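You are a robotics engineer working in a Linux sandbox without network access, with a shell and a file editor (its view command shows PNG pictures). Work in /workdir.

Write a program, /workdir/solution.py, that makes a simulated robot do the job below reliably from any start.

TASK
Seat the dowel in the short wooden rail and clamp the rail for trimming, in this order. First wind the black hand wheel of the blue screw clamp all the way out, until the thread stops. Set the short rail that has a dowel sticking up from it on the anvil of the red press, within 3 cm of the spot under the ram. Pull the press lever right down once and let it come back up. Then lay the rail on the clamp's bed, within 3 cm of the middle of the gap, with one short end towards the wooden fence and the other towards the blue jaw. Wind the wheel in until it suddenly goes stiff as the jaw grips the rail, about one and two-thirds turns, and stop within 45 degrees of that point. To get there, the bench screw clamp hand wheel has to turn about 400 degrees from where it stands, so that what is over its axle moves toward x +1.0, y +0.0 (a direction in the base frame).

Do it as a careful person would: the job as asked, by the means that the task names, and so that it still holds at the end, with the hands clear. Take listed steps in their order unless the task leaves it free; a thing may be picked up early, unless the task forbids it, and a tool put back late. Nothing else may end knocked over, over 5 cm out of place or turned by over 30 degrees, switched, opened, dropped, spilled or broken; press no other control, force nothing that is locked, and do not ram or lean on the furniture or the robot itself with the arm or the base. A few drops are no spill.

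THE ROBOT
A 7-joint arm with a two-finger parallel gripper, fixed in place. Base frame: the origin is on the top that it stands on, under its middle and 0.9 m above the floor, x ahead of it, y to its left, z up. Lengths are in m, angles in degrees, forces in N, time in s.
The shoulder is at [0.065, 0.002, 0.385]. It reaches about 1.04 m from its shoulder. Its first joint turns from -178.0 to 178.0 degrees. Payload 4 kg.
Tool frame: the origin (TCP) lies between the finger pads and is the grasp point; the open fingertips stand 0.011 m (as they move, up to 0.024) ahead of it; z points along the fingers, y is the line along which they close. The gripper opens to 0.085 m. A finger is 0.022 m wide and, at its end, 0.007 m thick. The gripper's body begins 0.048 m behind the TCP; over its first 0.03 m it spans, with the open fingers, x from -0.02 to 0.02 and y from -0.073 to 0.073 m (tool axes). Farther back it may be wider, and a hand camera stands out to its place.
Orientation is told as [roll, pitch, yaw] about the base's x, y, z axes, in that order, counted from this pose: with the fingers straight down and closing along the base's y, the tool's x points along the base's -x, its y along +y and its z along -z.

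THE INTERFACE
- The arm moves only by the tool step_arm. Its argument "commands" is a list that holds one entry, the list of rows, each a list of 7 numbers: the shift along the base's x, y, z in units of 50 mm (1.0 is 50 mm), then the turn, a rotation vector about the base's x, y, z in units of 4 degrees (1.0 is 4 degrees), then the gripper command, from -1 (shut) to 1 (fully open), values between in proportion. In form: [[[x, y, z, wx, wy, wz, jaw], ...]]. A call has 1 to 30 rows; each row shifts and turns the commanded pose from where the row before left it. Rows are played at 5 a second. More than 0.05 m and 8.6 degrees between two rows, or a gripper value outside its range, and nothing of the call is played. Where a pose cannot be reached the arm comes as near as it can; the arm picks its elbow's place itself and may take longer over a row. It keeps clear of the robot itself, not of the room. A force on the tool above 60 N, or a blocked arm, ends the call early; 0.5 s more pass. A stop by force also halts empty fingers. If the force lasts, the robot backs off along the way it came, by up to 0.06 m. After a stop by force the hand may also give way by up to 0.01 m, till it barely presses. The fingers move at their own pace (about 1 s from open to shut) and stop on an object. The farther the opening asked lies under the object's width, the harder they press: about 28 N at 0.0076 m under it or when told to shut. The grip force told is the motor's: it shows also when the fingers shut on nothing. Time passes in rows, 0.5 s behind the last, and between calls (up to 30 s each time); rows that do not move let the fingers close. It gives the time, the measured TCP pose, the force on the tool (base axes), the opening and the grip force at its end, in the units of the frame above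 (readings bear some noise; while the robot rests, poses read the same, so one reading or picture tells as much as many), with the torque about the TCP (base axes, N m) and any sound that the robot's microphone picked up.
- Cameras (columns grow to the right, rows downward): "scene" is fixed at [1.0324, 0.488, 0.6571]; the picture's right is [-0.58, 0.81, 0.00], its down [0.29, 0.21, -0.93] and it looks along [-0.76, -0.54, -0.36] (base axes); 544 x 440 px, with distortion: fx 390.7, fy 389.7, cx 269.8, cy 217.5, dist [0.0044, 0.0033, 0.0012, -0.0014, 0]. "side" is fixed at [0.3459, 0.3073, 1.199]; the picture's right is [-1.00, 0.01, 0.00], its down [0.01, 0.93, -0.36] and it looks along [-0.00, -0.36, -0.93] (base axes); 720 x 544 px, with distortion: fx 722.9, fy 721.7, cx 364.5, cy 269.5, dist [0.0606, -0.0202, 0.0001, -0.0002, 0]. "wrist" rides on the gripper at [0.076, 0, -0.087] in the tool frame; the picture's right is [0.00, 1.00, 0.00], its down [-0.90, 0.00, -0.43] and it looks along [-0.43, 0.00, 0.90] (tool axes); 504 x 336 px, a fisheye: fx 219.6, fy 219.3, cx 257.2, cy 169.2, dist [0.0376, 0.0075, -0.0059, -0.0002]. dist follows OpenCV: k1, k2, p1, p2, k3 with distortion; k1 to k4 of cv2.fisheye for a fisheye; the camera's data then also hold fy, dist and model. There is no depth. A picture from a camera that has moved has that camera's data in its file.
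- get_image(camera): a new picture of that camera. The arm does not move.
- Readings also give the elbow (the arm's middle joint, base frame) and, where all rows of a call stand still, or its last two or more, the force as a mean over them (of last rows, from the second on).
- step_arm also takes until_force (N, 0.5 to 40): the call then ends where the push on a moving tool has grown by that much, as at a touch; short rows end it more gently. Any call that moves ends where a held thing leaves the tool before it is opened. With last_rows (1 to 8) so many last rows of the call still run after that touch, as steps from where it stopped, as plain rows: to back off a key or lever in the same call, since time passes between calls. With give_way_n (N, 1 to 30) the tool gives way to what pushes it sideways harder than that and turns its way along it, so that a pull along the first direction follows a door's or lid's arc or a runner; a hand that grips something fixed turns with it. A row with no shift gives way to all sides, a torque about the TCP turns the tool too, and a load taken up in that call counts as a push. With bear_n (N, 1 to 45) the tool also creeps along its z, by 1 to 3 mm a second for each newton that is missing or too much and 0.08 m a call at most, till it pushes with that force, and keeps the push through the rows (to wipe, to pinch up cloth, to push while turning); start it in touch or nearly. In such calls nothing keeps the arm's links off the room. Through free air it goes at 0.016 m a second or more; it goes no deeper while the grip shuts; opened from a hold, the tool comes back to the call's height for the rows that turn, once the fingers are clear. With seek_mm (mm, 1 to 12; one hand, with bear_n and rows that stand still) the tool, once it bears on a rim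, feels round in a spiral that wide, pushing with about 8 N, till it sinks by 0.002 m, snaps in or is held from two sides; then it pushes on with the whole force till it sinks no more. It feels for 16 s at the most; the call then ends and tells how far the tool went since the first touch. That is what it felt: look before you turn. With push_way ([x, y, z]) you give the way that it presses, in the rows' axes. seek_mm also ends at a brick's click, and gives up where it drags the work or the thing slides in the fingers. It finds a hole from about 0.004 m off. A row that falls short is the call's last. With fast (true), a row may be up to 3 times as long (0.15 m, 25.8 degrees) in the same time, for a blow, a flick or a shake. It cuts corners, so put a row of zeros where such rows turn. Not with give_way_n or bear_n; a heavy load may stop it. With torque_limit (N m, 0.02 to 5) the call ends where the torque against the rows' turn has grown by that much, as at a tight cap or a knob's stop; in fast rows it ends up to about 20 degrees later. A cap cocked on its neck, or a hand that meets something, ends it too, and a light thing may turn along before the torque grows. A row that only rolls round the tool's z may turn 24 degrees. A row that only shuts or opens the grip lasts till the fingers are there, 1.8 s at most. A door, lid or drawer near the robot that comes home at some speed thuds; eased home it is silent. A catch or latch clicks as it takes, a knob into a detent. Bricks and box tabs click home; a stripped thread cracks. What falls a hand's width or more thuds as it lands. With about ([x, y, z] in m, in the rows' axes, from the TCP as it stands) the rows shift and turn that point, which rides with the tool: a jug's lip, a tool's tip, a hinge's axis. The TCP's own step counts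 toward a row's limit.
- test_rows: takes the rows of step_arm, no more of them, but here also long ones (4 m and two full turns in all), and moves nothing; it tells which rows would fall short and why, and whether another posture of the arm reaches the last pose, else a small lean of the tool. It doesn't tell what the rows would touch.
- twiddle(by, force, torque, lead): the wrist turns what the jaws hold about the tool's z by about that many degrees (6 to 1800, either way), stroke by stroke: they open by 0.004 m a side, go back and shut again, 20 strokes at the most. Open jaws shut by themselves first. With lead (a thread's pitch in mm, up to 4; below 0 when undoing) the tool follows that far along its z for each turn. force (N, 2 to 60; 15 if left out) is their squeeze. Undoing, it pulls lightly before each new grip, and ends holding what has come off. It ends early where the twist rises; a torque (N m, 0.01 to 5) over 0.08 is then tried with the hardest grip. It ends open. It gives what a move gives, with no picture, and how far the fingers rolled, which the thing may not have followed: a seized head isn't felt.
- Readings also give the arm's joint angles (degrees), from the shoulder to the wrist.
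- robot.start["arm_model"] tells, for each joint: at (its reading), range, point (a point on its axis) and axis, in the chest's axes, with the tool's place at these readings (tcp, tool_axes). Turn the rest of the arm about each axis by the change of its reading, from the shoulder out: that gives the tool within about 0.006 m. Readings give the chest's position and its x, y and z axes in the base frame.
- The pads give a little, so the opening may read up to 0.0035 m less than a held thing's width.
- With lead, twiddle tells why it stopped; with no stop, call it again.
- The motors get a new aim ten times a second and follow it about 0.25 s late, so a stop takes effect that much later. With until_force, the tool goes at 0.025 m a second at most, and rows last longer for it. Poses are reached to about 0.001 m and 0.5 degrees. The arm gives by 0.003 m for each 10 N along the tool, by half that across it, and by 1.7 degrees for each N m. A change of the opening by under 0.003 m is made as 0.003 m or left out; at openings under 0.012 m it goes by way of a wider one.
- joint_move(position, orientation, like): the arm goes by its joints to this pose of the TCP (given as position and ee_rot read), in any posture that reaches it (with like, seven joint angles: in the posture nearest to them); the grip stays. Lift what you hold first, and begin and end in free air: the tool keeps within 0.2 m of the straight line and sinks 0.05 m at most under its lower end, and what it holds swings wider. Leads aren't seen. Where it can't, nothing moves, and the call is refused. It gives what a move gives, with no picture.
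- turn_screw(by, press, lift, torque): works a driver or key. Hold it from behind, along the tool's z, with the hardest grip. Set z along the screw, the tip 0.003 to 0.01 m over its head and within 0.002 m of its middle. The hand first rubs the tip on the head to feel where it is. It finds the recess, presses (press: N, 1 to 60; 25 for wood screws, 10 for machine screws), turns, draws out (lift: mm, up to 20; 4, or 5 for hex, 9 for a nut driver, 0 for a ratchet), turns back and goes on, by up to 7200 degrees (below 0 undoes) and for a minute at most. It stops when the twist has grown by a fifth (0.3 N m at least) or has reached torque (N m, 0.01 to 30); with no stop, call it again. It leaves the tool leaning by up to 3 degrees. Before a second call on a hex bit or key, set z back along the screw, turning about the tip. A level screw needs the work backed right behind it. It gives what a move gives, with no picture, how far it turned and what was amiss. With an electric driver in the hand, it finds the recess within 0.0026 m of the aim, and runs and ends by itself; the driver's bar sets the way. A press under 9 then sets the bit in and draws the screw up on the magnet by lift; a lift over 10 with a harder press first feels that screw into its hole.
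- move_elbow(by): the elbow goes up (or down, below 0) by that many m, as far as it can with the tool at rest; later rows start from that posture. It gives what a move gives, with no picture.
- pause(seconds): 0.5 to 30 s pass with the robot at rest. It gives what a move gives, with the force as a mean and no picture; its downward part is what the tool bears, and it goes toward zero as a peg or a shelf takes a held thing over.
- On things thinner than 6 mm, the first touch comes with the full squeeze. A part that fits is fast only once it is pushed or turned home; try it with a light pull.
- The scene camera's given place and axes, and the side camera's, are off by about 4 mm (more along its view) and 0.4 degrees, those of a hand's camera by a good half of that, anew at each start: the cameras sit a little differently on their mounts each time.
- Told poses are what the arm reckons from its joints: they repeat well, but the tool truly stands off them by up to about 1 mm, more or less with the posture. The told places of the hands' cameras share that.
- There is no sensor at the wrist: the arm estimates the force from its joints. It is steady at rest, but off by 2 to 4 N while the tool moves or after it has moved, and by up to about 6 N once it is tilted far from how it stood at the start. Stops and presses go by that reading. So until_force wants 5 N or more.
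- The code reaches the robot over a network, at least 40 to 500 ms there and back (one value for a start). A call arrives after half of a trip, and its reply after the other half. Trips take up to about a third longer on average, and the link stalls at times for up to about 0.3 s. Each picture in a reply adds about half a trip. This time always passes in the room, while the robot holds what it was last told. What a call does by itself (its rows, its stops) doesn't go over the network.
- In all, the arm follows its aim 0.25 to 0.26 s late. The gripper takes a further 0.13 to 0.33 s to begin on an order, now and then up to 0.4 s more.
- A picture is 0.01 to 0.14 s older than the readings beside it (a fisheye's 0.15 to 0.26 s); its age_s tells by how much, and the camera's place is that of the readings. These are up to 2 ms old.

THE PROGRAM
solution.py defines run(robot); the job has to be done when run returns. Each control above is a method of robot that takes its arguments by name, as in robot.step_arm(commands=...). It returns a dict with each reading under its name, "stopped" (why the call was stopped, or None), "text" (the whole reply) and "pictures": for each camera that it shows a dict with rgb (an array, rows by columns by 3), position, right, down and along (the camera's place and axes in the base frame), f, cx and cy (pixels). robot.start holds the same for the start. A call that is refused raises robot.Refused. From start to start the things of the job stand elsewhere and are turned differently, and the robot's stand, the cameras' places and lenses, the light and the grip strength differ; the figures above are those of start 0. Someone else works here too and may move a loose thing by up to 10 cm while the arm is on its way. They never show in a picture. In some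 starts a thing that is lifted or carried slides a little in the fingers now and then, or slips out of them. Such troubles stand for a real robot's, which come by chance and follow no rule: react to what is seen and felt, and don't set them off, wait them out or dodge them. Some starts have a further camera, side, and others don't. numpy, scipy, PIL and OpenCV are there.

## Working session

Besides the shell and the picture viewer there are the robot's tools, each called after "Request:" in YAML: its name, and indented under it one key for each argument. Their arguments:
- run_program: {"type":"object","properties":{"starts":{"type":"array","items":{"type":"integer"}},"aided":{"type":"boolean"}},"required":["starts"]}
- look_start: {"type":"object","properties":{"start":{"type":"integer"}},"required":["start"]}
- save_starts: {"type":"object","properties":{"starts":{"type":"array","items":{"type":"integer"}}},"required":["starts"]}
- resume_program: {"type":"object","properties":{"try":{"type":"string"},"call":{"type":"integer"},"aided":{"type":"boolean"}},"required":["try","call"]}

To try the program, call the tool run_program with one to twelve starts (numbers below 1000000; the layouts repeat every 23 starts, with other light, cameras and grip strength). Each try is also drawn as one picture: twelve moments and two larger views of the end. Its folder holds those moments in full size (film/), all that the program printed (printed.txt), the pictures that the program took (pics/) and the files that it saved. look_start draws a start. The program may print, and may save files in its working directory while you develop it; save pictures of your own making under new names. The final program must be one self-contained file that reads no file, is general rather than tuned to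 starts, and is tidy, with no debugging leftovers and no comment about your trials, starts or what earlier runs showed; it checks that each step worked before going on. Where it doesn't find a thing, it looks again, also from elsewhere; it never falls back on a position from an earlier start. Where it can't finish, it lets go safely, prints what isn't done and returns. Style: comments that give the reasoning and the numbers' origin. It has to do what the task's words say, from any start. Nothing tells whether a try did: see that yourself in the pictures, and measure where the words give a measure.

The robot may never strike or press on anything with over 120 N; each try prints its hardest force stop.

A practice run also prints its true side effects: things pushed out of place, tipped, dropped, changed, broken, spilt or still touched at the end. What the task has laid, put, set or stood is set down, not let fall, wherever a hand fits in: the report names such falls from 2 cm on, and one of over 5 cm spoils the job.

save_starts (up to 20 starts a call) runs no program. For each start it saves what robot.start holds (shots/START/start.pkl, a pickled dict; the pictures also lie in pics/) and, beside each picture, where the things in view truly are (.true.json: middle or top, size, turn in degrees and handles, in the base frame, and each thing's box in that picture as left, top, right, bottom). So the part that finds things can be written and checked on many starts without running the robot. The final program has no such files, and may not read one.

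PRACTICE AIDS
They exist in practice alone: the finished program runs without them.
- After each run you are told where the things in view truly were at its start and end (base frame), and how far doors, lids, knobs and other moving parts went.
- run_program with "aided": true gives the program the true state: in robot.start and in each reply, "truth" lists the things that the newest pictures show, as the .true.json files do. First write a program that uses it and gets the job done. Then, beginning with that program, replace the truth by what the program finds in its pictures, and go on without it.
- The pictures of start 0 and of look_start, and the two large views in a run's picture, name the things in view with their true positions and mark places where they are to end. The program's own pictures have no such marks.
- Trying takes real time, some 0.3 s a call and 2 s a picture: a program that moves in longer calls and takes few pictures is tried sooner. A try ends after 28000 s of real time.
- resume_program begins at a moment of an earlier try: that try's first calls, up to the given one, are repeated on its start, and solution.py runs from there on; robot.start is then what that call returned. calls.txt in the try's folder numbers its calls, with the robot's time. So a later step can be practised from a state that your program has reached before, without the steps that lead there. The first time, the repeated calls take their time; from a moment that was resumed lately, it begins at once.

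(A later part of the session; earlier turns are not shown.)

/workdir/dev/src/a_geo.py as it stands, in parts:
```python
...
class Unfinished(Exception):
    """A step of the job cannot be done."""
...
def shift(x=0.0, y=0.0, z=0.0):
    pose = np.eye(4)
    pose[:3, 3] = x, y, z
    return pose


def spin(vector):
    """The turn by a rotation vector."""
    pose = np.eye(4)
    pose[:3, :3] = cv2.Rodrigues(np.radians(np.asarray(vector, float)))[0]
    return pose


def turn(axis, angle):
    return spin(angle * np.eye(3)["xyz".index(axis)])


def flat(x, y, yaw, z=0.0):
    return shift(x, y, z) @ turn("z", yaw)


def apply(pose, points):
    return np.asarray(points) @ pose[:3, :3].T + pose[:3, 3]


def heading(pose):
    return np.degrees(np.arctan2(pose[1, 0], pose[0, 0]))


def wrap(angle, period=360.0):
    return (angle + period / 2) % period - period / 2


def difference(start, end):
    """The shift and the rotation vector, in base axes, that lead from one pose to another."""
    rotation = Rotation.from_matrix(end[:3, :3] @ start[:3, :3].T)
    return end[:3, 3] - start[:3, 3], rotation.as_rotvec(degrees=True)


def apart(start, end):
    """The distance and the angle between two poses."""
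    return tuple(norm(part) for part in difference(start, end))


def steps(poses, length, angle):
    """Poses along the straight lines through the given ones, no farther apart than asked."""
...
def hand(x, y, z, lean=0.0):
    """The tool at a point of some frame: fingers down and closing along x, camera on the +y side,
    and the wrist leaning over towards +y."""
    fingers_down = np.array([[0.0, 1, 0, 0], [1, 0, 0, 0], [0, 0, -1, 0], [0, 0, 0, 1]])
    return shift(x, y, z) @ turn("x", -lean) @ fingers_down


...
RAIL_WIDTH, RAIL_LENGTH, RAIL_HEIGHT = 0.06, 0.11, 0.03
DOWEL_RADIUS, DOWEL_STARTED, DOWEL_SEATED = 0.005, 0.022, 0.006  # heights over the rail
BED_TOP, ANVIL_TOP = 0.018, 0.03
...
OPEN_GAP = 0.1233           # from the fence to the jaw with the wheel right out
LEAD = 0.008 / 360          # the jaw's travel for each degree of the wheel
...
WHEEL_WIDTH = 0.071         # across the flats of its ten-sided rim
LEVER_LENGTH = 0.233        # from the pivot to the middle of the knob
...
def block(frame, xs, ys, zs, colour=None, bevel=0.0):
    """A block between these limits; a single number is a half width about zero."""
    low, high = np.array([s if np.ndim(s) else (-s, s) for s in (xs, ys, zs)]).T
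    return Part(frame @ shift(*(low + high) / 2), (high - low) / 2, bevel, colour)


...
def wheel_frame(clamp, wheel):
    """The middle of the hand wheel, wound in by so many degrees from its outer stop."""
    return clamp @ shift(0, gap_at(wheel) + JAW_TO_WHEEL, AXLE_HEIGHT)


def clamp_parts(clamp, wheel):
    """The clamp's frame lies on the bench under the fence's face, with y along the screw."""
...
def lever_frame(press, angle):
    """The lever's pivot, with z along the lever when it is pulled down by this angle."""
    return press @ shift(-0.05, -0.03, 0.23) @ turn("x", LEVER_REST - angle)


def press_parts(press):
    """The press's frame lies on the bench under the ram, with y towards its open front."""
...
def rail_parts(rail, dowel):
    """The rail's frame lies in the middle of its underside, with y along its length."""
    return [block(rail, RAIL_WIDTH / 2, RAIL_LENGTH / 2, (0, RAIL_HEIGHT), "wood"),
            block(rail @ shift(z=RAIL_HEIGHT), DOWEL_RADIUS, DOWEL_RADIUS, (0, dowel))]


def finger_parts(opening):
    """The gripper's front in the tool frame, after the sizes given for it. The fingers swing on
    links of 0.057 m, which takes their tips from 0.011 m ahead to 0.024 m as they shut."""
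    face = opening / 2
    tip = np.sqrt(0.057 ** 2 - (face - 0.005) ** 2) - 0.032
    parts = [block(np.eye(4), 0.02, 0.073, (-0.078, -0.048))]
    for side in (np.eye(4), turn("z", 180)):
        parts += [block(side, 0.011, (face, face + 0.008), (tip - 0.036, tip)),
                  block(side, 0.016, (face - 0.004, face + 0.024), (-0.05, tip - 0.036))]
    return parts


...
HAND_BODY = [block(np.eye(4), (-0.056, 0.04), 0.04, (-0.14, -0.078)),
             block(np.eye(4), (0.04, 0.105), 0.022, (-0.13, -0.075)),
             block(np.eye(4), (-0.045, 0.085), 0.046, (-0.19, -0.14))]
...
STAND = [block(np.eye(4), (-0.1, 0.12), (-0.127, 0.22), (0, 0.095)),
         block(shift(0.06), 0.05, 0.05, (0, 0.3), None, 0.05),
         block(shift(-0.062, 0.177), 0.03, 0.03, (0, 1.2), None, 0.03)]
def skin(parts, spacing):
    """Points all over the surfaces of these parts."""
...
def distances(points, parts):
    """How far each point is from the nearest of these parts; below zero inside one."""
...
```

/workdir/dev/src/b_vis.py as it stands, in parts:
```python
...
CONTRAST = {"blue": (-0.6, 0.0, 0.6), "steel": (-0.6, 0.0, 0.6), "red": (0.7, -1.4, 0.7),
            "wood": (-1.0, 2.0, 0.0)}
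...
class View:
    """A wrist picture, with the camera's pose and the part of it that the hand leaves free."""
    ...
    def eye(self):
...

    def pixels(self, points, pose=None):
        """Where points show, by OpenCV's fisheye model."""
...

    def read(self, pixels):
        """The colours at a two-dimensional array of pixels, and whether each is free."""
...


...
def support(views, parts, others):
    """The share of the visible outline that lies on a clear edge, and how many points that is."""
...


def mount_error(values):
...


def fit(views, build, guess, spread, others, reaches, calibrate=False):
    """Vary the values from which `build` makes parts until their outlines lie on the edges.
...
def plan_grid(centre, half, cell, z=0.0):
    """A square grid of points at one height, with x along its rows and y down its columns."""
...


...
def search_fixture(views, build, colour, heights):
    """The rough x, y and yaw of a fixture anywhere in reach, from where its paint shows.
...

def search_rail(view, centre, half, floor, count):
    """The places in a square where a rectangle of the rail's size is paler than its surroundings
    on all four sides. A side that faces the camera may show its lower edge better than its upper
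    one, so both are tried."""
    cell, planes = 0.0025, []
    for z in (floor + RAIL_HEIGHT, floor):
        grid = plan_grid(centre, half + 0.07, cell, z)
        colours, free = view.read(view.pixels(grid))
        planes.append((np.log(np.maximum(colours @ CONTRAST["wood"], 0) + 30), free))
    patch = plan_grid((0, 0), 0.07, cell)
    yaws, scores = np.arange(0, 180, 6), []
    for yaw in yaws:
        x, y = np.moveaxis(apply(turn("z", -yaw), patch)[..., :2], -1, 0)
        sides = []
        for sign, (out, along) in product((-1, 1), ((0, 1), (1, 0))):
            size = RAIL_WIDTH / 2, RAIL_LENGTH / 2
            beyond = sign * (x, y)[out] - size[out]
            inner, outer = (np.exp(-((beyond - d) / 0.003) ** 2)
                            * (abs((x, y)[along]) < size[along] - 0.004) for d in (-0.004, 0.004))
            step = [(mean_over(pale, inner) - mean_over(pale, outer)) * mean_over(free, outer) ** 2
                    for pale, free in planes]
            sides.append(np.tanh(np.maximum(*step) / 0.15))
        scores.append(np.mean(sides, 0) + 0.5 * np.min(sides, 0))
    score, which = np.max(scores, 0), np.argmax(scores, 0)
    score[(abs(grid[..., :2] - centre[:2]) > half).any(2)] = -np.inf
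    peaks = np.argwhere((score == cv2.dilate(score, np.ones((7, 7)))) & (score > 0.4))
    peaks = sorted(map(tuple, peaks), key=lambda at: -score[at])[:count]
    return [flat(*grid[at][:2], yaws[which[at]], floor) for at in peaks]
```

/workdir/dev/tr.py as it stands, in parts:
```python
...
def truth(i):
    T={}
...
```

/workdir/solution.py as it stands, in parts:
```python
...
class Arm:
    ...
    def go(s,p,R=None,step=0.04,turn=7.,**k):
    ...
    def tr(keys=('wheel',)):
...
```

View /workdir/dev/z.png

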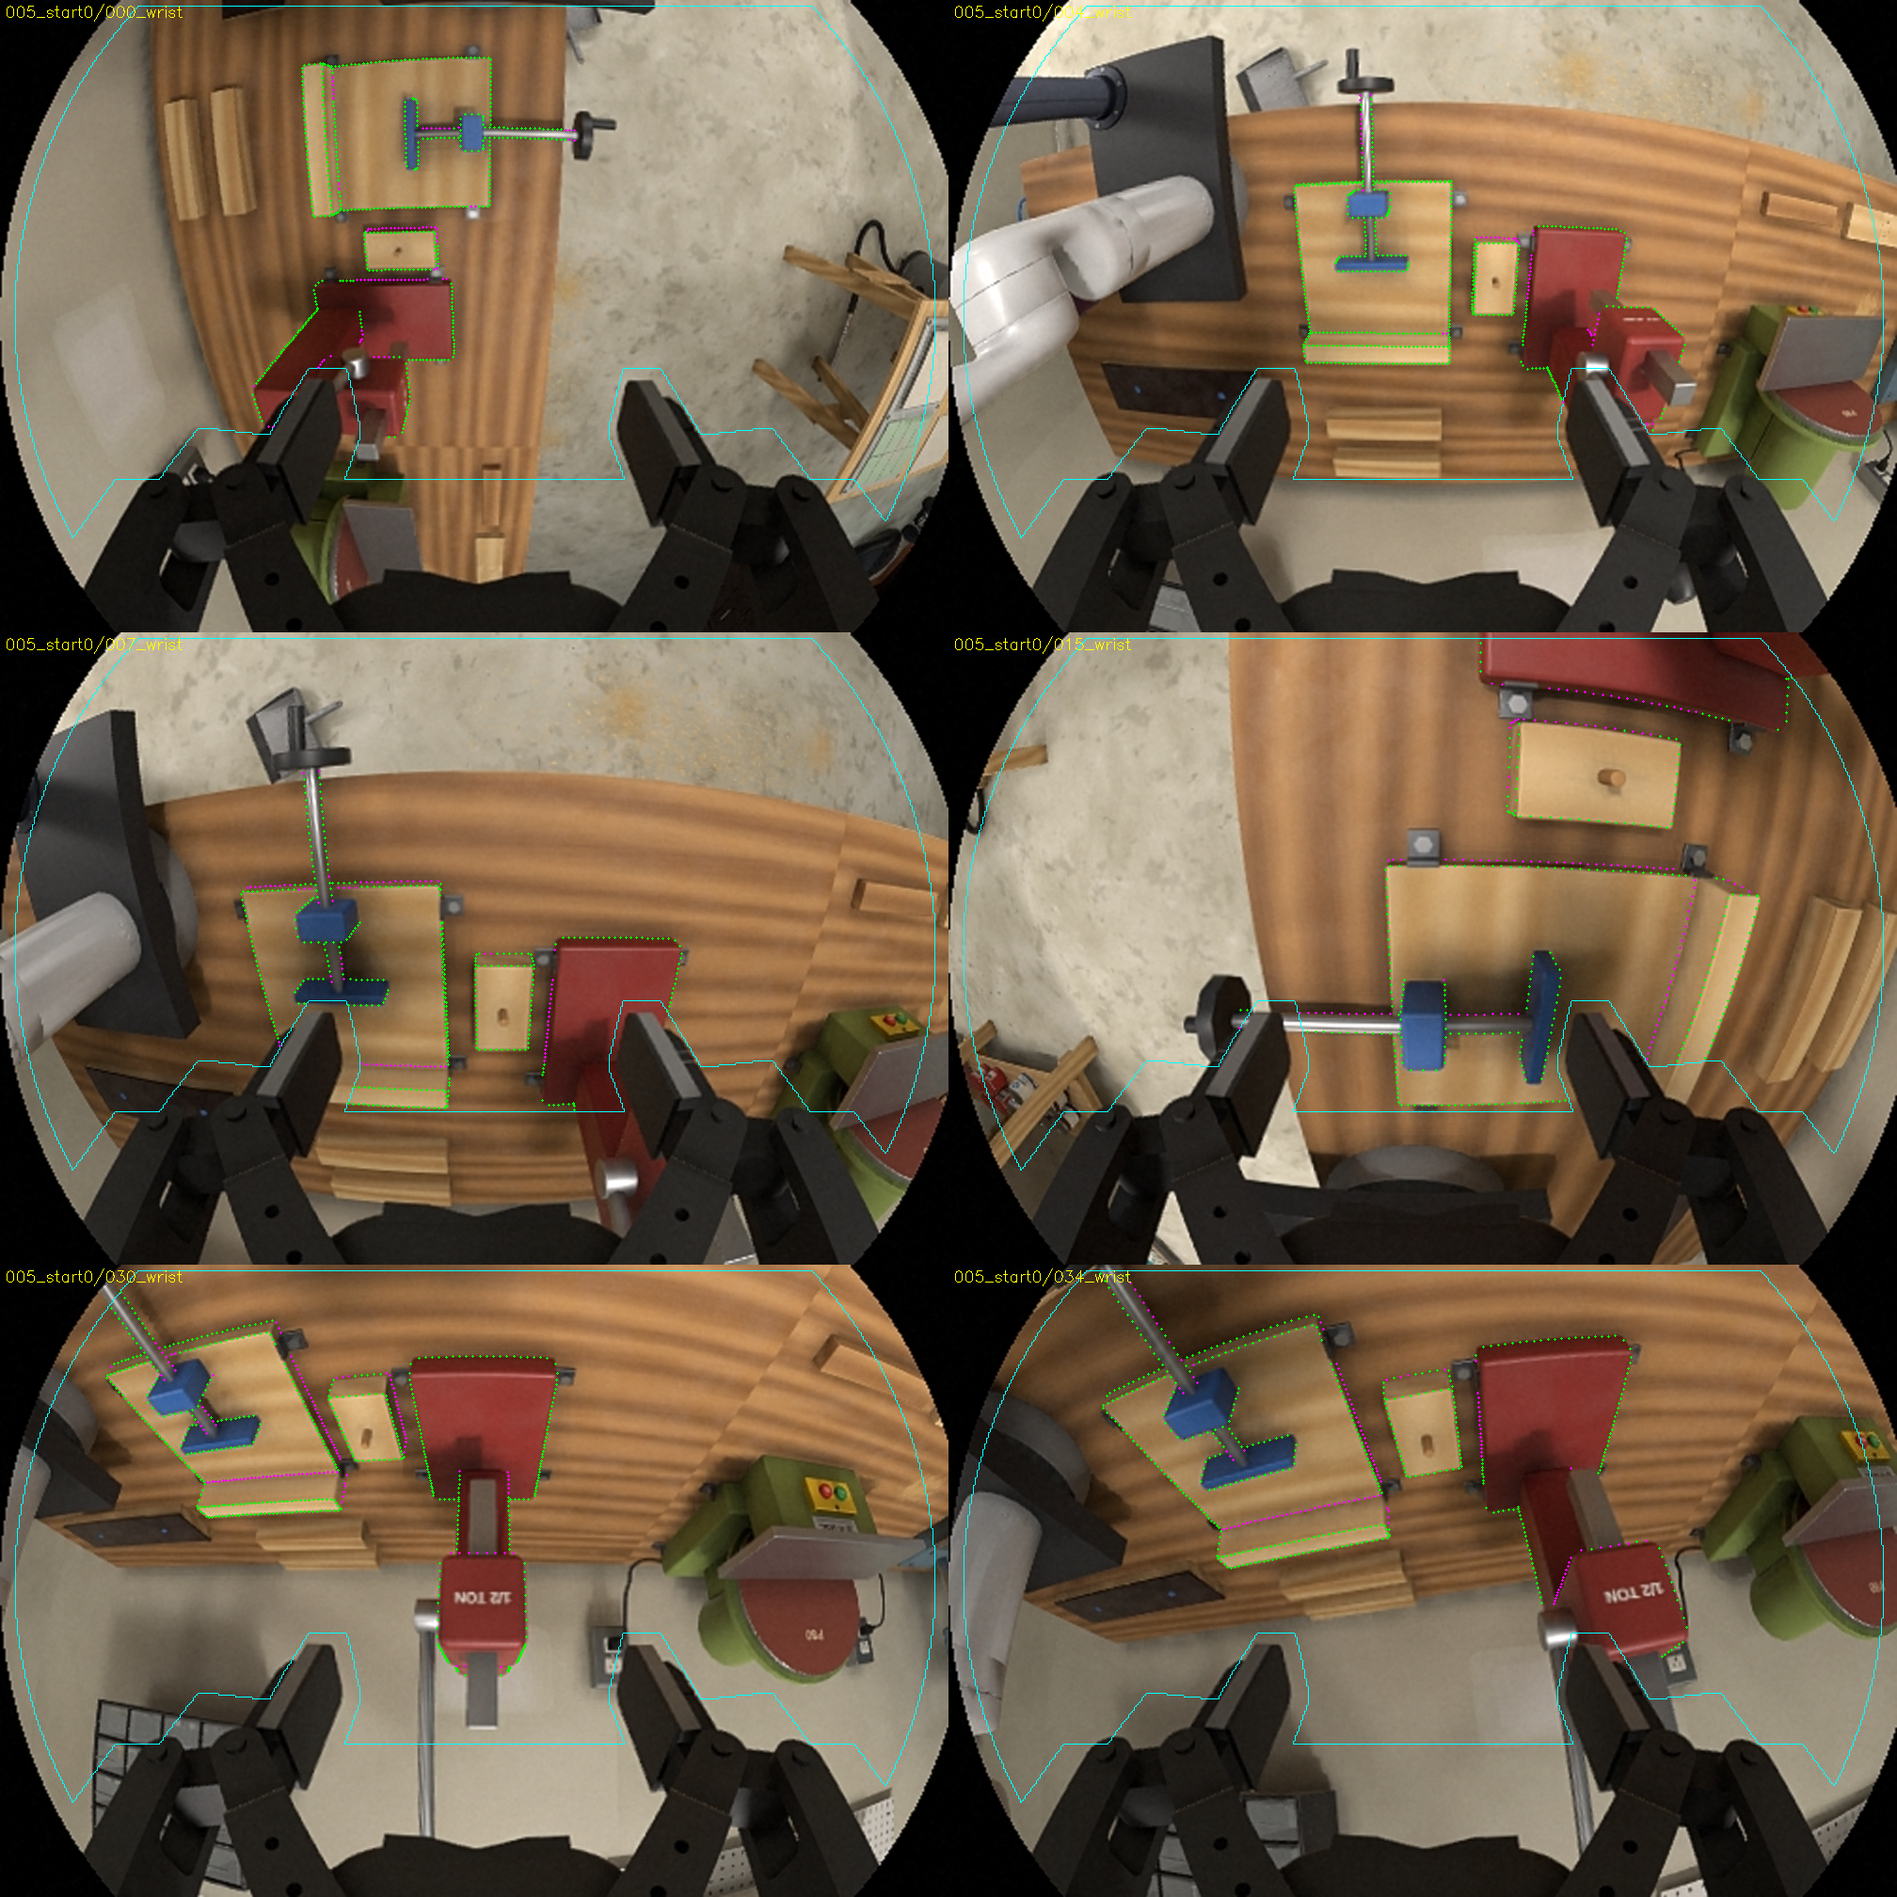

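```bash
cd /workdir/dev/src
python3 - <<'E'
s=open('a_geo.py').read()
s=s.replace('''    parts = [block(np.eye(4), 0.02, 0.073, (-0.078, -0.048))]
    for side in (np.eye(4), turn("z", 180)):
        parts += [block(side, 0.011, (face, face + 0.008), (tip - 0.036, tip)),
                  block(side, 0.016, (face - 0.004, face + 0.024), (-0.05, tip - 0.036))]
''','''    parts = [block(np.eye(4), 0.02, 0.03, (-0.078, -0.062))]
    for side in (np.eye(4), turn("z", 180)):
        parts += [block(side, 0.011, (face, face + 0.008), (tip - 0.036, tip)),
                  block(side, 0.016, (face - 0.002, face + 0.024), (-0.048, tip - 0.036)),
                  block(side, 0.02, (0.6 * face, 0.073), (-0.078, -0.048))]
''')
open('a_geo.py','w').write(s)
s=open('b_vis.py').read()
i=s.index('def search_rail')
s=s[:i]+'''def search_rail(view, centre, half, floor, count):
    """The best places near a centre where a rectangle of the rail's size is paler than its
    surroundings on all four sides. A side that faces the camera may show its lower edge better
    than its upper one, so both are tried."""
    cell, found = 0.0025, []
    size = round(RAIL_LENGTH / cell), round(RAIL_WIDTH / cell)
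    for yaw in range(0, 180, 6):
        sides = []
        for z in (floor + RAIL_HEIGHT, floor):
            grid = apply(flat(*centre[:2], yaw), plan_grid((0, 0), half + 0.06, cell, z))
            colours, free = view.read(view.pixels(grid))
            pale = np.log(np.maximum(colours @ CONTRAST["wood"], 0) + 30)
            for axis, window in enumerate(((size[1] - 3, 2), (2, size[0] - 3))):
                rise = cv2.blur((np.roll(pale, -1, axis) - np.roll(pale, 1, axis)) * free, window)
                sides += [sign * np.roll(rise, sign * size[axis] // 2, axis) for sign in (1, -1)]
        sides = np.tanh(np.maximum(sides[:4], sides[4:]) / 0.1)
        score = sides.mean(0) + 0.5 * sides.min(0)
        score[norm(grid[..., :2] - centre[:2], axis=2) > half] = 0
        peaks = (score == cv2.dilate(score, np.ones((5, 5)))) & (score > 0.4)
        found += [(s, flat(*at[:2], yaw, floor)) for s, at in zip(score[peaks], grid[peaks])]
    best = []
    for _, pose in sorted(found, key=lambda item: -item[0]):
        if len(best) < count and all(apart(pose, other)[0] > 0.012 for other in best):
            best.append(pose)
    return best


def find_rail_in(view, centre, half, dowel, fixtures):
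    """The rail's pose near a centre, or None."""
    def free_pose(values):
        return flat(*values[:4]) @ spin((*values[4:], 0))

    def refined(rough, spread):
        guess = [*rough[:2, 3], heading(rough), rough[2, 3], 0, 0]
        pose = free_pose(fit([view], lambda v: rail_parts(free_pose(v), dowel), guess, spread,
                             fixtures, (6, 4, 2, 2)))
        body = skin(rail_parts(pose, dowel)[:1], 0.02)
        if min(distances(body, fixtures).min(), body[:, 2].min()) < -0.006:
            return 0.0, pose
        share, points = support([view], rail_parts(pose, dowel), fixtures)
        return share * min(1, points / 50), pose  # the top's outline alone has about 52 points

    def rests(pose):
        return pose[2, 3] == 0 or distances(pose[None, :3, 3], fixtures)[0] < 0.01

    rough = [pose for floor in (0.0, BED_TOP, ANVIL_TOP)
             for pose in search_rail(view, centre, half, floor, 4) if rests(pose)]
    # It nearly always lies level. If no level pose fits, it may rest askew on an edge.
    for spread in ((0.01, 0.01, 5, 1e-6, 1e-3, 1e-3), (0.01, 0.01, 5, 0.01, 10, 10)):
        quality, pose = max((refined(p, spread) for p in rough), key=lambda r: r[0],
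                            default=(0, None))
        if quality > 0.6:
            return pose
    return None


def peg_angle(view, hub):
    """The wheel's angle within one turn, from the black tip of its crank peg: 0.008 m in radius,
    0.026 m off the axle, and towards -x when the wheel is right out."""
    angles = np.arange(0, 360, 2)
    ring = np.array([turn("y", a)[:3, 0] for a in range(0, 360, 20)])
    tips = np.array([apply(turn("y", -a), (-0.026, 0.052, 0)) for a in angles])
    inner, outer = (np.log(view.read(view.pixels(apply(hub, tips[:, None] + radius * ring)))[0]
                           .mean(2) + 20).mean(1) for radius in (0.005, 0.011))
    return angles[np.argmax(outer - inner)]


'''
open('b_vis.py','w').write(s)
E
cat > c_arm.py <<'E'
# ------------------------------------------------------------------------------------------ arm

# Link lengths from the arm's model; the small sideways offsets of its joints are left out.
SHOULDER = np.array([0.06, 0.0, 0.3847])
UPPER_ARM, FOREARM, WRIST_TO_TCP = 0.4208, 0.3144, 0.3095
LINK_RADIUS = 0.048
OPEN = 0.085
LEVEL_TOOL = np.diag([-1.0, 1, -1])  # the tool's axes where roll, pitch and yaw read zero

# The joints' ranges less a margin. The sixth is also kept off zero, where the wrist is singular.
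JOINT_RANGES = np.array([(-170, 170), (-120, 120), (-1, 1), (12, 142), (-165, 165), (5, 112),
                         (-165, 165)])


def posture(tool):
    """The joint angles for a tool pose with the elbow straight up, where it is clear of the room,
    and points along the forearm and wrist. None if that is out of range."""
    wrist = apply(tool, (0, 0, -WRIST_TO_TCP))
    line = wrist - SHOULDER
    span = norm(line)
    bend = (span ** 2 - UPPER_ARM ** 2 - FOREARM ** 2) / (2 * UPPER_ARM * FOREARM)
    if abs(bend) > 1:
        return None
    lift = (span ** 2 + UPPER_ARM ** 2 - FOREARM ** 2) / (2 * UPPER_ARM * span)
    swing, tilt, bend = np.degrees([np.arctan2(line[1], line[0]),
                                    np.arccos(line[2] / span) - np.arccos(lift), np.arccos(bend)])
    forearm = turn("z", swing) @ turn("y", tilt + bend)
    rest = inv(forearm) @ tool
    joints = np.array([swing, tilt, 0, bend, *np.degrees([-np.arctan2(rest[1, 2], rest[0, 2]),
                                                          np.arccos(np.clip(rest[2, 2], -1, 1)),
                                                          np.arctan2(rest[2, 1], rest[2, 0])])])
    if (joints < JOINT_RANGES[:, 0]).any() or (joints > JOINT_RANGES[:, 1]).any():
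        return None
    links = np.vstack([np.linspace(wrist - FOREARM * forearm[:3, 2], wrist, 12),
                       np.linspace(wrist, apply(tool, (0, 0, -0.16)), 6)])
    return joints, links


def room(poses, opening, obstacles, load=()):
    """The least distance from the obstacles that the arm, the hand and its load (parts in the
    tool frame) keep on the straight lines through these poses. Below zero where it cannot go."""
    path = poses[:1] + steps(poses, 0.015, 6)
    postures = [posture(tool) for tool in path]
    if any(p is None for p in postures):
        return -1.0
    front, body = skin([*finger_parts(opening), *load], 0.014), skin(HAND_BODY, 0.02)
    # The housing and the links are known less well than the fingers, so they get 4 mm more.
    groups = ((np.vstack([apply(tool, front) for tool in path]), 0.0),
              (np.vstack([apply(tool, body) for tool in path]), 0.004),
              (np.vstack([links for _, links in postures]), LINK_RADIUS + 0.004))
    return min(min(distances(points, obstacles).min(), points[:, 2].min()) - girth
               for points, girth in groups)


class Arm:
    """The robot's controls in terms of poses. Rows count from the commanded pose, so that is
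    kept track of as `aim`."""

    def __init__(self, robot):
        self.robot, self.reading = robot, robot.start
        self.aim, self.opening = self.tool, OPEN

    @property
    def tool(self):
        pose = shift(*self.reading["position"])
        rotation = Rotation.from_euler("xyz", self.reading["ee_rot"], degrees=True)
        pose[:3, :3] = rotation.as_matrix() @ LEVEL_TOOL
        return pose

    @property
    def width(self):
        return self.reading["grip_width"]

    @property
    def force(self):
        return np.array(self.reading["force"])

    def follow(self, poses, speed=0.15, rate=35.0, **guards):
        """Go through the poses at so many m and degrees a second; tell why if it ends early."""
        path = steps([self.aim, *poses], speed / 5, rate / 5)
        for first in range(0, len(path), 30):
            part, rows = [self.aim, *path[first:first + 30]], []
            for start, end in zip(part, part[1:]):
                move, rotation = difference(start, end)
                rows.append(np.r_[move / 0.05, rotation / 4, 2 * self.opening / OPEN - 1].tolist())
            self.reading = self.robot.step_arm(commands=[rows], **guards)
            if self.reading["stopped"]:
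                self.aim = self.tool
                return self.reading["stopped"]
            self.aim = part[-1]
        return None

    def feel(self, poses):
        """Go slowly through the poses; tell whether it got there without touching anything.
        The force reading wanders by up to 6 N, so 12 N is taken for a touch."""
        stopped = self.follow(poses, speed=0.025, rate=15, until_force=12)
        return not stopped or apart(self.tool, poses[-1])[0] < 0.002

    def grip(self, opening):
        """Set the fingers and wait for them; a second row makes up for one that was cut short."""
        self.opening = opening
        if self.follow([self.aim]):
            self.follow([self.aim])

    def swing_to(self, pose):
        """Go by the joints to a pose, in the posture with the elbow up."""
        reached = posture(pose)
        if reached is None:
            return False
        angles = Rotation.from_matrix(pose[:3, :3] @ LEVEL_TOOL).as_euler("xyz", degrees=True)
        try:
            self.reading = self.robot.joint_move(position=pose[:3, 3].tolist(),
                                                 orientation=angles.tolist(),
                                                 like=reached[0].tolist())
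        except self.robot.Refused:
            return False
        self.aim = self.tool if self.reading["stopped"] else pose
        return not self.reading["stopped"]

    def raise_elbow(self):
        """Left to itself the elbow drifts sideways, towards the wall or into a joint's limit."""
        if abs(self.reading["joint angles"][2]) > 8:
            self.swing_to(self.aim)

    def picture(self):
        """A wrist picture at rest: the picture is up to 0.26 s old and the arm 0.25 s late."""
        self.reading = self.robot.pause(seconds=0.5)
        return self.robot.get_image(camera="wrist")["pictures"]["wrist"]


E
cat > d_job.py <<'E'
# ------------------------------------------------------------------------------------------ job

WHEEL_AT_START = 400                            # as the task tells; only a first guess
WHEEL_TIGHT = (OPEN_GAP - RAIL_LENGTH) / LEAD   # about 600, the task's one and two-thirds turns
STROKE = -4.0, 68.0     # how far the hand may swing over the wheel: clear of the mast on one side
#                         and of the bench on the other, and two of the rim's ten flats apart
STIFF = 0.8             # N m; the free wheel takes 0.3 at most, and the reading wanders by 0.2
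CARRY_HEIGHT = 0.04     # of the rail's underside: 0.01 m over the anvil, and no great fall

# Grips in the rail's frame. At 0.026 m the fingertips stay 4 mm over what the rail lies on.
# Under the ram the hand fits only leaning far out and near the rail's end; in the clamp the
# camera clears the nut only with the hand more upright and in the rail's middle.
PRESS_GRIP = hand(0, 0.035, 0.026, 30)
CLAMP_GRIP = hand(0, 0, 0.026, 15)
# For a rail in a tight or far place: other leans, a shallow grip, a slight roll.
OTHER_GRIPS = [shift(0, y, z) @ turn("y", roll) @ hand(0, 0, 0, lean)
               for z, roll in ((0.026, 0), (0.038, 0), (0.03, 11), (0.03, -11))
               for y, lean in ((0, 15), (0.035, 30), (0, 0), (0.03, 15), (0, -15), (-0.03, 0))]


class Job:
    def __init__(self, robot):
        self.arm = Arm(robot)
        self.mount = np.eye(4)
        self.clamp = self.press = self.rail = None
        self.wheel, self.dowel = WHEEL_AT_START, DOWEL_STARTED

    # ---- getting about

    def fixtures(self):
        return (clamp_parts(self.clamp, self.wheel)
                + (press_parts(self.press) if self.press is not None else []))

    def route(self, start, goal, opening=OPEN, load=()):
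        """The shortest clear way between two tool poses, or None. Detours lead out to the open
        strip in front of the fixtures and, with an empty hand, up over them."""
        def detours(pose, other):
            x, y, z = (inv(self.clamp) @ pose)[:3, 3]
            out = shift(*max(0, 0.27 - y) * self.clamp[:3, 1]) @ pose
            if load:
                return [[], [out]]
            up = shift(z=max(0, other[2, 3] - z, 0.18 - z))
            return [[], [out], [up @ pose], [up @ out], [out, up @ out]]

        obstacles = self.fixtures() + STAND
        if not load and self.rail is not None:
            obstacles += rail_parts(self.rail, self.dowel)
        ends = min(room([pose], opening, obstacles, load) for pose in (start, goal))
        if room([goal], opening, obstacles, load) < 0.002:
            return None
        ways = [[start, *first, *last[::-1], goal]
                for first, last in product(detours(start, goal), detours(goal, start))]
        ways.sort(key=lambda way: sum(apart(a, b)[0] + 0.01 for a, b in zip(way, way[1:])))
        for way in ways:
            if room(way, opening, obstacles, load) > min(0.012, ends - 0.002):
                return way[1:]
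        return None

    def travel(self, goal):
        """Take the empty hand to a pose; tell whether it is there."""
        for _ in range(2):
            self.arm.aim = self.arm.tool
            way = self.route(self.arm.aim, goal, self.arm.opening)
            if way is None:
                return False
            for pose in way:
                if self.arm.follow([pose]):
                    raise Unfinished("the arm met something on its way")
                self.arm.raise_elbow()
            distance, angle = apart(self.arm.tool, goal)
            if distance < 0.003 and angle < 2:
                return True
        return False

    def draw_back(self, distance=0.08):
        """Leave along the fingers, the way that the hand comes in."""
        self.arm.follow([self.arm.aim @ shift(z=-distance)], speed=0.1)

    # ---- looking

    def look(self):
        return View(self.arm.picture(), self.arm.tool, self.arm.width, self.mount)

    def find_clamp(self, views):
        def build(values):
            return clamp_parts(flat(*values), self.wheel)

        score, rough = search_fixture(views, lambda f: clamp_parts(f, self.wheel), "blue", [0.05])
        if score > 0.15:
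            values = fit(views, build, rough, (0.02, 0.02, 5), [], (8, 6, 4, 3, 2))
            share, points = support(views, build(values), [])
            if share > 0.55 and points > 100:
                self.clamp = flat(*values)
        return self.clamp is not None

    def find_press(self, views):
        def build(values):
            return press_parts(flat(*values))

        score, rough = search_fixture(views, press_parts, "red", [0.025, 0.12, 0.23])
        if score > 0.15:
            values = fit(views, build, rough, (0.02, 0.02, 5), [], (8, 6, 4, 3, 2))
            share, points = support(views, build(values), [])
            if share > 0.5 and points > 100:
                self.press = flat(*values)
        return self.press is not None

    def survey(self):
        """Find the clamp and the press from high up, then fit both and the camera's mount to
        close pictures. The mount's error shows because one of them is taken turned by 90."""
        arm, start = self.arm, self.arm.tool
        views = [View(arm.reading["pictures"]["wrist"], start, arm.width, self.mount)]
        # Until the bench's place is known, the hand only looks about from where it is.
        glances = [start @ turn(axis, a) for axis, a in product("xy", (-25, 25))]
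        while not self.find_clamp(views):
            if not glances:
                raise Unfinished("the clamp is not to be seen")
            arm.follow([glances.pop()])
            views.append(self.look())
        arm.grip(OPEN)
        # At 0.56 m a joint move, which may sink by 0.05 m, passes over the lever's knob.
        for x, y in ((0.14, 0.27), (0.3, 0.35), (0.05, 0.4), (0.2, 0.1)):
            if arm.swing_to(self.clamp @ hand(x, y, 0.56)):
                views.append(self.look())
                if self.find_press(views):
                    break
        else:
            raise Unfinished("the press is not to be seen")
        close = [self.look() for pose in (self.press @ hand(0, 0.22, 0.24, 35),
                                          self.clamp @ hand(0.15, 0.22, 0.24, 15),
                                          self.clamp @ flat(0.1, 0.22, -90) @ hand(0, 0, 0.2, 5),
                                          self.clamp @ hand(0.03, 0.28, 0.16, 20))
                 if self.travel(pose)]

        def build(values):
            return clamp_parts(flat(*values[:3]), values[3]) + press_parts(flat(*values[4:7]))

        guess = [*self.clamp[:2, 3], heading(self.clamp), self.wheel,
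                 *self.press[:2, 3], heading(self.press), *np.zeros(6)]
        spread = [0.02, 0.02, 5, 300, 0.02, 0.02, 5] + [0.003] * 3 + [0.3] * 3
        values = fit(views + close, build, guess, spread, [], (8, 6, 4, 3, 2, 2), calibrate=True)
        if len(close) < 3 or support(close, build(values), [])[0] < 0.5:
            raise Unfinished("the clamp and the press could not be measured")
        self.clamp, self.wheel, self.press = flat(*values[:3]), values[3], flat(*values[4:7])
        self.mount = mount_error(values[7:])
        for view in close[:2]:
            if self.rail is None:
                self.see_rail(view, apply(self.clamp, (0.26, 0.2, 0)), 0.33)

    def see_rail(self, view, centre, half):
        rail = find_rail_in(view, centre, half, self.dowel, self.fixtures())
        if rail is not None:
            self.rail = rail
        return rail is not None

    def find_rail(self):
        """Look for the rail where it was last, and then over the whole bench."""
        lookouts = [self.clamp @ hand(0.15, 0.22, 0.24, 15), self.press @ hand(0, 0.2, 0.2, 35),
                    self.press @ hand(0.13, 0.17, 0.22, 10), self.clamp @ hand(0.03, 0.2, 0.2, 20),
                    self.clamp @ hand(0.14, 0.05, 0.25, 15), self.clamp @ hand(0.2, 0.3, 0.4, 10)]
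        if self.rail is not None:
            x, y = (inv(self.clamp) @ self.rail)[:2, 3]
            lookouts = [self.clamp @ hand(x, y + out, z, lean) for out, z, lean
                        in ((0.02, 0.15, 15), (0.1, 0.14, 30), (0.05, 0.2, 0))] + lookouts
        for pose in lookouts:
            if self.travel(pose) and self.see_rail(self.look(), apply(pose, (0, 0, 0.12)), 0.25):
                return
        raise Unfinished("the rail is not to be seen")

    # ---- the hand wheel

    def on_rim(self, swing, wheel):
        """The grip across the rim, swung about the axle. The bench leaves no room to come along
        the axle, so the hand comes from above, leaning out by 15 to clear the bench's edge."""
        return (wheel_frame(self.clamp, wheel) @ turn("y", swing) @ hand(0, 0.004, 0, 15)
                @ shift(z=-0.005))

    def read_wheel(self):
        """Correct the counted angle by where the crank peg is seen."""
        seen = peg_angle(self.look(), wheel_frame(self.clamp, self.wheel))
        self.wheel += wrap(seen - self.wheel)

    def stroke(self, swing, way, end):
        """Turn the wheel with the hand swinging from one angle to the end of its range; `way` is
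        1 for in and -1 for out. Near the expected end, or after any resistance, it goes by 4 at a
        time and reads the torque at rest. Gives the swing reached and whether it went stiff."""
        arm, last = self.arm, STROKE[way < 0]

        def resistance():
            return way * np.dot(arm.reading["moment"], self.clamp[:3, 1])

        idle, wary = resistance(), False
        arm.grip(0)
        if abs(arm.width - WHEEL_WIDTH) > 0.008:
            raise Unfinished("the fingers did not close on the wheel")
        while way * (swing - last) > 0.5:
            far = 0 if wary else way * (end - self.wheel) - 20
            by = min(max(far, 4), way * (swing - last))
            arc = [self.on_rim(swing - way * a, self.wheel + way * a)
                   for a in np.linspace(0, by, 1 + int(np.ceil(by / 6)))[1:]]
            if arm.follow(arc, torque_limit=STIFF + 0.2):
                by = -way * difference(self.on_rim(swing, self.wheel), arm.tool)[1] @ self.clamp[:3, 1]
                wary = True
            swing, self.wheel = swing - way * by, self.wheel + way * by
            if resistance() - idle > STIFF:
                return swing, True
        return swing, False

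    def wind(self, end):
        """Wind the wheel stroke by stroke until it goes stiff, which is expected at `end`."""
        arm, middle = self.arm, np.mean(STROKE)
        if not self.travel(self.on_rim(middle, self.wheel) @ shift(z=-0.1)):
            raise Unfinished("the wheel is out of reach")
        self.read_wheel()
        way = 1 if end > 0 else -1
        for _ in range(3):
            if not arm.feel([self.on_rim(middle, self.wheel)]):
                raise Unfinished("something is in the way at the wheel")
            swing, stiff = middle, False
            while not stiff and way * (self.wheel - end) < 60:
                # Each stroke begins where the pads meet two flats, which come every 36.
                first = STROKE[way > 0] - way * 14
                first += wrap(-self.wheel - first, 36)
                self.swing_open(swing, first)
                swing, stiff = self.stroke(first, way, end)
                arm.grip(OPEN)
            self.swing_open(swing, middle)
            self.draw_back(0.1)
            arm.raise_elbow()
            self.read_wheel()
            if stiff and abs(self.wheel - end) < 45:
                print(f"The wheel went stiff {self.wheel:.0f} degrees from its outer stop.")
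                return
        raise Unfinished("the wheel did not go stiff where it should")

    def swing_open(self, start, end):
        arc = [self.on_rim(a, self.wheel) for a in np.linspace(start, end, 2 + int(abs(end - start) / 8))]
        if self.arm.follow(arc[1:], rate=42):
            raise Unfinished("the open hand caught at the wheel")

    # ---- the rail

    def choose_grip(self, wanted):
        """The first grip that has room, from either end: the pose of the rail as seen from that
        end, the grip and the opening. Its way in and the lift after it are checked too."""
        obstacles = self.fixtures() + STAND
        for least, grips in ((0.004, [wanted]), (0.004, OTHER_GRIPS), (0.001, OTHER_GRIPS)):
            for grip, opening, half_turn in product(grips, (OPEN, 0.074), (0, 180)):
                rail = self.rail @ turn("z", half_turn)
                tool = rail @ grip
                lifted = shift(z=max(0.005, CARRY_HEIGHT - rail[2, 3])) @ tool
                way = [tool @ shift(z=-0.11), tool, lifted]
                if (room([tool], opening, obstacles) > least
                        and room(way, opening, obstacles) > least):
                    return rail, grip, opening
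        raise Unfinished("the rail lies where the hand cannot take it")

    def still_there(self, rail):
        """Look again from nearby; tell whether the rail is within 2.5 mm and 3 of where it was."""
        if not self.see_rail(self.look(), rail[:3, 3], 0.15):
            return False
        distance, angle = apart(rail, self.rail)
        return distance < 0.0025 and abs(wrap(angle, 180)) < 3

    def holding(self):
        return abs(self.arm.width - RAIL_WIDTH) < 0.005

    def pick(self, wanted):
        """Take the rail, by the wanted grip if that has room. Gives the grip, or None if the rail
        was not where it had been seen."""
        arm = self.arm
        for _ in range(4):
            rail, grip, opening = self.choose_grip(wanted)
            if not self.travel(rail @ grip @ shift(z=-0.11)):
                raise Unfinished("there is no clear way to the rail")
            if self.still_there(rail):
                break
        else:
            return None
        arm.grip(opening)
        if arm.feel([rail @ grip]):
            arm.grip(0)
            if self.holding():
                return grip
        arm.grip(opening)
        self.draw_back(0.11)
        arm.grip(OPEN)
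        return None

    def carry(self, grip, place, approaches):
        """Bring the held rail low over the bench to a place and set it down. The last stretch is
        felt along, from one of the `approaches` (shifts in the place's frame). Tells whether it
        got there with the rail in the hand."""
        arm, load = self.arm, rail_parts(inv(grip), self.dowel)
        underside = (arm.aim @ inv(grip))[2, 3]
        if arm.follow([shift(z=max(0.005, CARRY_HEIGHT - underside)) @ arm.aim], speed=0.06):
            return False
        for approach, half_turn in product(approaches, (0, 180)):
            over = shift(z=CARRY_HEIGHT - place[2, 3]) @ place
            held = turn("z", half_turn) @ grip
            way = self.route(arm.aim, over @ approach @ held, RAIL_WIDTH, load)
            if way is not None and room([way[-1], over @ held], OPEN, self.fixtures(), load) > 0.002:
                break
        else:
            raise Unfinished("there is no clear way for the rail")
        if arm.follow(way, speed=0.1, rate=25) or not self.holding():
            return False
        self.look()
        if not arm.feel([over @ held]) or not self.holding():
            return False
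        self.lower(place[2, 3], grip)
        return True

    def lower(self, floor, grip):
        """Go down until the rail bears on what is under it, 4 mm past the nominal at most."""
        drop = (self.arm.aim @ inv(grip))[2, 3] - floor + 0.004
        self.arm.follow([shift(z=-drop) @ self.arm.aim], speed=0.015, until_force=8)

    def let_go(self, grip):
        arm = self.arm
        self.rail = arm.tool @ inv(grip)
        obstacles = self.fixtures()
        arm.grip(OPEN if room([arm.aim], OPEN, obstacles) > 0 else 0.074)
        self.draw_back(0.11)
        arm.grip(OPEN)

    def bring_rail(self, place, wanted, approaches, tolerance):
        """Get the rail to a place, in as many goes as it takes. If it cannot be taken by the grip
        that the place needs, it is first put down on the open bench between the fixtures."""
        between = (self.clamp[:3, 3] + self.press[:3, 3]) / 2
        x = apply(inv(self.clamp), between)[0]
        stopover = self.clamp @ shift(x + 0.04, 0.24)
        for _ in range(12):
            self.find_rail()
            off = inv(place) @ self.rail
            if (abs(off[:3, 3]) < tolerance).all() and abs(wrap(heading(off), 180)) < 4:
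                print(f"The rail lies {norm(off[:2, 3]) * 1000:.0f} mm from its place.")
                return
            grip = self.pick(wanted)
            if grip is None:
                continue
            if grip is wanted:
                self.carry(grip, place, approaches)
            else:
                self.carry(grip, stopover, [np.eye(4)])
            self.let_go(grip)
        raise Unfinished("the rail could not be put in its place")

    def rail_to_press(self):
        self.bring_rail(self.press @ shift(z=ANVIL_TOP), PRESS_GRIP, [shift(y=0.1)],
                        (0.005, 0.005, 0.004))

    def rail_to_clamp(self):
        self.bring_rail(self.clamp @ shift(0, OPEN_GAP / 2, BED_TOP), CLAMP_GRIP,
                        [shift(x=0.15), shift(x=-0.15)], (0.01, 0.008, 0.004))

    # ---- the press

    def on_knob(self, angle):
        """The grip on the knob. The fingers close along the knob's way and turn with the lever,
        so that a pad pushes it squarely; by friction alone it slips at about 20 N."""
        return (lever_frame(self.press, angle) @ shift(z=LEVER_LENGTH) @ turn("y", -30)
                @ turn("z", -90) @ hand(0, 0, 0))

    def pull_lever(self):
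        arm = self.arm
        if not self.travel(self.on_knob(0) @ shift(z=-0.08)):
            raise Unfinished("the lever is out of reach")
        self.look()
        if not arm.feel([self.on_knob(0)]):
            raise Unfinished("something is in the way at the lever")
        arm.grip(0)
        angle = 0
        while angle < 104:
            by = 10 if angle < 40 else 2
            stopped = arm.follow([self.on_knob(angle + a) for a in np.arange(2, by + 1, 2)])
            angle += by
            along = -arm.force @ lever_frame(self.press, angle)[:3, 1]
            print("lever", angle, along, arm.force @ lever_frame(self.press, angle)[:3, 2], arm.width)
            if angle in (40, 60, 70) or angle >= 78:
                self.arm.robot.get_image(camera="scene")
            if stopped or along > 50:
                break
        arm.follow([self.on_knob(a) for a in np.linspace(angle, 0, 26)[1:]])
        arm.grip(OPEN)
        self.draw_back()


def run(robot):
    job = Job(robot)
    tasks = [("find the clamp and the press", job.survey),
             ("wind the wheel out", lambda: job.wind(0)),
             ("set the rail on the anvil", job.rail_to_press),
             ("press the dowel home", job.pull_lever),
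             ("lay the rail in the clamp", job.rail_to_clamp),
             ("wind the wheel in", lambda: job.wind(WHEEL_TIGHT))]
    for index, (_, task) in enumerate(tasks):
        try:
            task()
        except (Unfinished, robot.Refused) as reason:
            print(f"Stopped: {reason}. Not done:", "; ".join(name for name, _ in tasks[index:]))
            return
    print("Done.")
E
cd ..; cat > patch.py <<'E'


# ---- dev logging
_run = run
class _Log:
    def __init__(s, robot):
        s.robot = robot; s.start = robot.start; s.Refused = robot.Refused; s.n = 0
    def __getattr__(s, name):
        f = getattr(s.robot, name)
        def call(**k):
            import sys
            r = f(**k); s.n += 1
            fr = sys._getframe(1); names = []
            while fr and len(names) < 3:
                if not fr.f_code.co_name.startswith('<'): names.append(fr.f_code.co_name)
                fr = fr.f_back
            if name == 'get_image':
                print(f'  #{s.n} pic', k['camera'], [(t['name'][-11:], t.get('now') if 'now' in t else (t.get('centre'), t.get('yaw'))) for t in r.get('truth', []) if any(w in t['name'] for w in ('wheel', 'dowel'))])
            elif name != 'pause':
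                print(f'  #{s.n} {name[:5]}', '<'.join(names), r['clock'], r['position'], r['ee_rot'], 'F', r['force'], 'M', r['moment'], r['grip_width'], r['gripper_force'], [round(q) for q in r['joint angles']], r['stopped'] or '')
            return r
        return call
def _wrap(name):
    f = getattr(Job, name)
    def g(self, *a, **k):
        r = f(self, *a, **k)
        d = lambda P: None if P is None else (np.round(P[:3, 3], 4).tolist(), round(heading(P), 1), round(np.degrees(np.arccos(min(1, P[2, 2]))), 1))
        if name == 'survey': print('  ==', name, d(self.clamp), d(self.press), round(self.wheel), np.round(self.mount[:3, 3], 4))
        if name == 'see_rail': print('  ==', name, r, d(self.rail))
        if name == 'read_wheel': print('  ==', name, round(self.wheel))
        return r
    setattr(Job, name, g)
for _n in ('survey', 'see_rail', 'read_wheel'): _wrap(_n)
def run(robot):
    _run(_Log(robot))
E
cat > build.sh <<'E'
cd /workdir/dev; cat src/*.py > ../solution.py; [ "$1" = clean ] || cat ${1:-patch.py} >> ../solution.py; python3 -m py_compile ../solution.py; wc -l ../solution.py
E
cat > t2.py <<'E'
from lib import *
import time, tr
class R: pass
for i in range(40):
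    s=tr.start(i); r=R(); r.start=s; j=Job(r); T=tr.truth(i); B=turn('z',T['clamp bed']['yaw']-180)
    v=View(s['pictures']['wrist'],j.arm.tool,0.085,np.eye(4))
    sc,rough=search_fixture([v],lambda f:clamp_parts(f,400),'blue',[0.05])
    ok=j.find_clamp([v])
    c=inv(B)@j.clamp if ok else np.eye(4)
    ro=inv(B)@flat(*rough)
    print(i,round(sc,2),ro[:2,3],round(heading(ro)),ok,c[:2,3],round(heading(c),1),support([v],clamp_parts(j.clamp,400),[]) if ok else '')
E
python3 t2.py
```

```text
0 0.72 [ 0.314 -0.222] 5 True [ 0.297  -0.2245] -0.2 (np.float64(0.9327238628120754), 356)
1 0.47 [ 0.284 -0.222] -5 True [ 0.3033 -0.2212] 0.0 (np.float64(0.9003515861162912), 349)
2 0.63 [ 0.3154 -0.222 ] 5 True [ 0.2992 -0.2227] -0.2 (np.float64(0.8588848000408393), 350)
3 0.85 [ 0.2942 -0.2178] 0 True [ 0.2985 -0.223 ] -0.2 (np.float64(0.8900892124255396), 348)
4 0.56 [ 0.2814 -0.222 ] -5 True [ 0.2971 -0.2211] -0.2 (np.float64(0.8518801317958009), 325)
5 0.66 [ 0.3111 -0.2178] 5 True [ 0.2981 -0.2191] -0.4 (np.float64(0.8583952190697104), 347)
6 0.84 [ 0.2984 -0.222 ] 0 True [ 0.2999 -0.2241] 0.0 (np.float64(0.8145502636478854), 316)
7 0.83 [ 0.284 -0.216] -5 True [ 0.3005 -0.2189] -0.1 (np.float64(0.9298460979936093), 388)
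8 0.54 [ 0.308 -0.222] 5 True [ 0.293  -0.2207] 0.1 (np.float64(0.8823204499898069), 352)
9 0.68 [ 0.2984 -0.2192] 0 True [ 0.2999 -0.2179] -0.0 (np.float64(0.9087736502873905), 285)
10 0.77 [ 0.2942 -0.2178] 0 True [ 0.2958 -0.2241] -0.2 (np.float64(0.879230802498224), 336)
11 0.78 [ 0.2984 -0.2135] 0 True [ 0.2991 -0.2168] 0.1 (np.float64(0.9376344296748443), 388)
12 0.6 [ 0.284 -0.222] -5 True [ 0.2989 -0.2225] -0.2 (np.float64(0.9039250383936919), 350)
13 0.81 [ 0.2984 -0.2192] 0 True [ 0.2958 -0.2221] -0.2 (np.float64(0.9279152802445839), 282)
14 0.6 [ 0.3154 -0.222 ] 5 True [ 0.2989 -0.2207] 0.1 (np.float64(0.9616034240110944), 335)
15 0.85 [ 0.3069 -0.222 ] 0 True [ 0.3031 -0.2233] 0.0 (np.float64(0.9447074676779841), 388)
16 0.79 [ 0.2942 -0.2178] 0 True [ 0.2952 -0.2191] 0.2 (np.float64(0.9379953211043174), 389)
17 0.83 [ 0.2984 -0.2135] 0 True [ 0.2958 -0.2174] -0.1 (np.float64(0.7647546871749105), 331)
18 0.8 [ 0.2942 -0.2178] 0 True [ 0.2985 -0.2196] -0.0 (np.float64(0.8946049964372603), 384)
19 0.71 [ 0.3026 -0.2178] 0 True [ 0.3003 -0.2205] -0.1 (np.float64(0.7459872803110604), 340)
20 0.72 [ 0.3111 -0.2178] 5 True [ 0.2973 -0.2188] 0.1 (np.float64(0.8586365625880985), 350)
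21 0.6 [ 0.314 -0.216] 5 True [ 0.2975 -0.2185] -0.1 (np.float64(0.8712701502212784), 354)
22 0.84 [ 0.2984 -0.2135] 0 True [ 0.2946 -0.2194] -0.1 (np.float64(0.8708992280699515), 330)
23 0.31 [ 0.284 -0.228] -5 True [ 0.297  -0.2261] 0.1 (np.float64(0.8596341073977247), 350)
24 0.67 [ 0.314 -0.216] 5 True [ 0.3007 -0.2158] -0.4 (np.float64(0.9547440248408211), 388)
25 0.46 [ 0.2857 -0.2263] -5 True [ 0.3004 -0.2241] -0.4 (np.float64(0.8585372472102699), 350)
26 0.59 [ 0.3026 -0.2178] 0 True [ 0.2995 -0.2196] -0.2 (np.float64(0.9129820529436223), 350)
27 0.86 [ 0.2984 -0.2135] 0 True [ 0.2973 -0.218 ] -0.3 (np.float64(0.9131024662750997), 365)
28 0.6 [ 0.3154 -0.222 ] 5 True [ 0.2993 -0.2217] -0.1 (np.float64(0.8399465278489913), 355)
29 0.85 [ 0.2857 -0.2178] -5 True [ 0.2988 -0.223 ] -0.1 (np.float64(0.8617378874377429), 318)
30 0.77 [ 0.308 -0.222] 5 True [ 0.297  -0.2251] 0.2 (np.float64(0.9486922252183917), 388)
31 0.76 [ 0.284 -0.216] -5 True [ 0.3008 -0.2168] 0.2 (np.float64(0.8730497761131804), 355)
32 0.72 [ 0.3026 -0.215 ] 0 True [ 0.2985 -0.2177] -0.1 (np.float64(0.9044569499682318), 287)
33 0.81 [ 0.2984 -0.222 ] 0 True [ 0.3    -0.2237] -0.1 (np.float64(0.9746666281712245), 388)
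34 0.34 [ 0.3154 -0.222 ] 5 True [ 0.299  -0.2223] 0.0 (np.float64(0.9083529061366031), 348)
35 0.84 [ 0.278 -0.216] -5 True [ 0.2963 -0.2198] -0.0 (np.float64(0.792606358778914), 385)
36 0.65 [ 0.3196 -0.215 ] 5 True [ 0.3047 -0.2157] 0.1 (np.float64(0.9526127848363406), 247)
37 0.78 [ 0.3026 -0.2178] 0 True [ 0.302  -0.2176] -0.2 (np.float64(0.9583755529776732), 388)
38 0.76 [ 0.2984 -0.2135] 0 True [ 0.2995 -0.2166] -0.1 (np.float64(0.8539310369420509), 384)
39 0.76 [ 0.2984 -0.222 ] 0 True [ 0.2945 -0.2234] -0.4 (np.float64(0.9304705830471063), 388)
```

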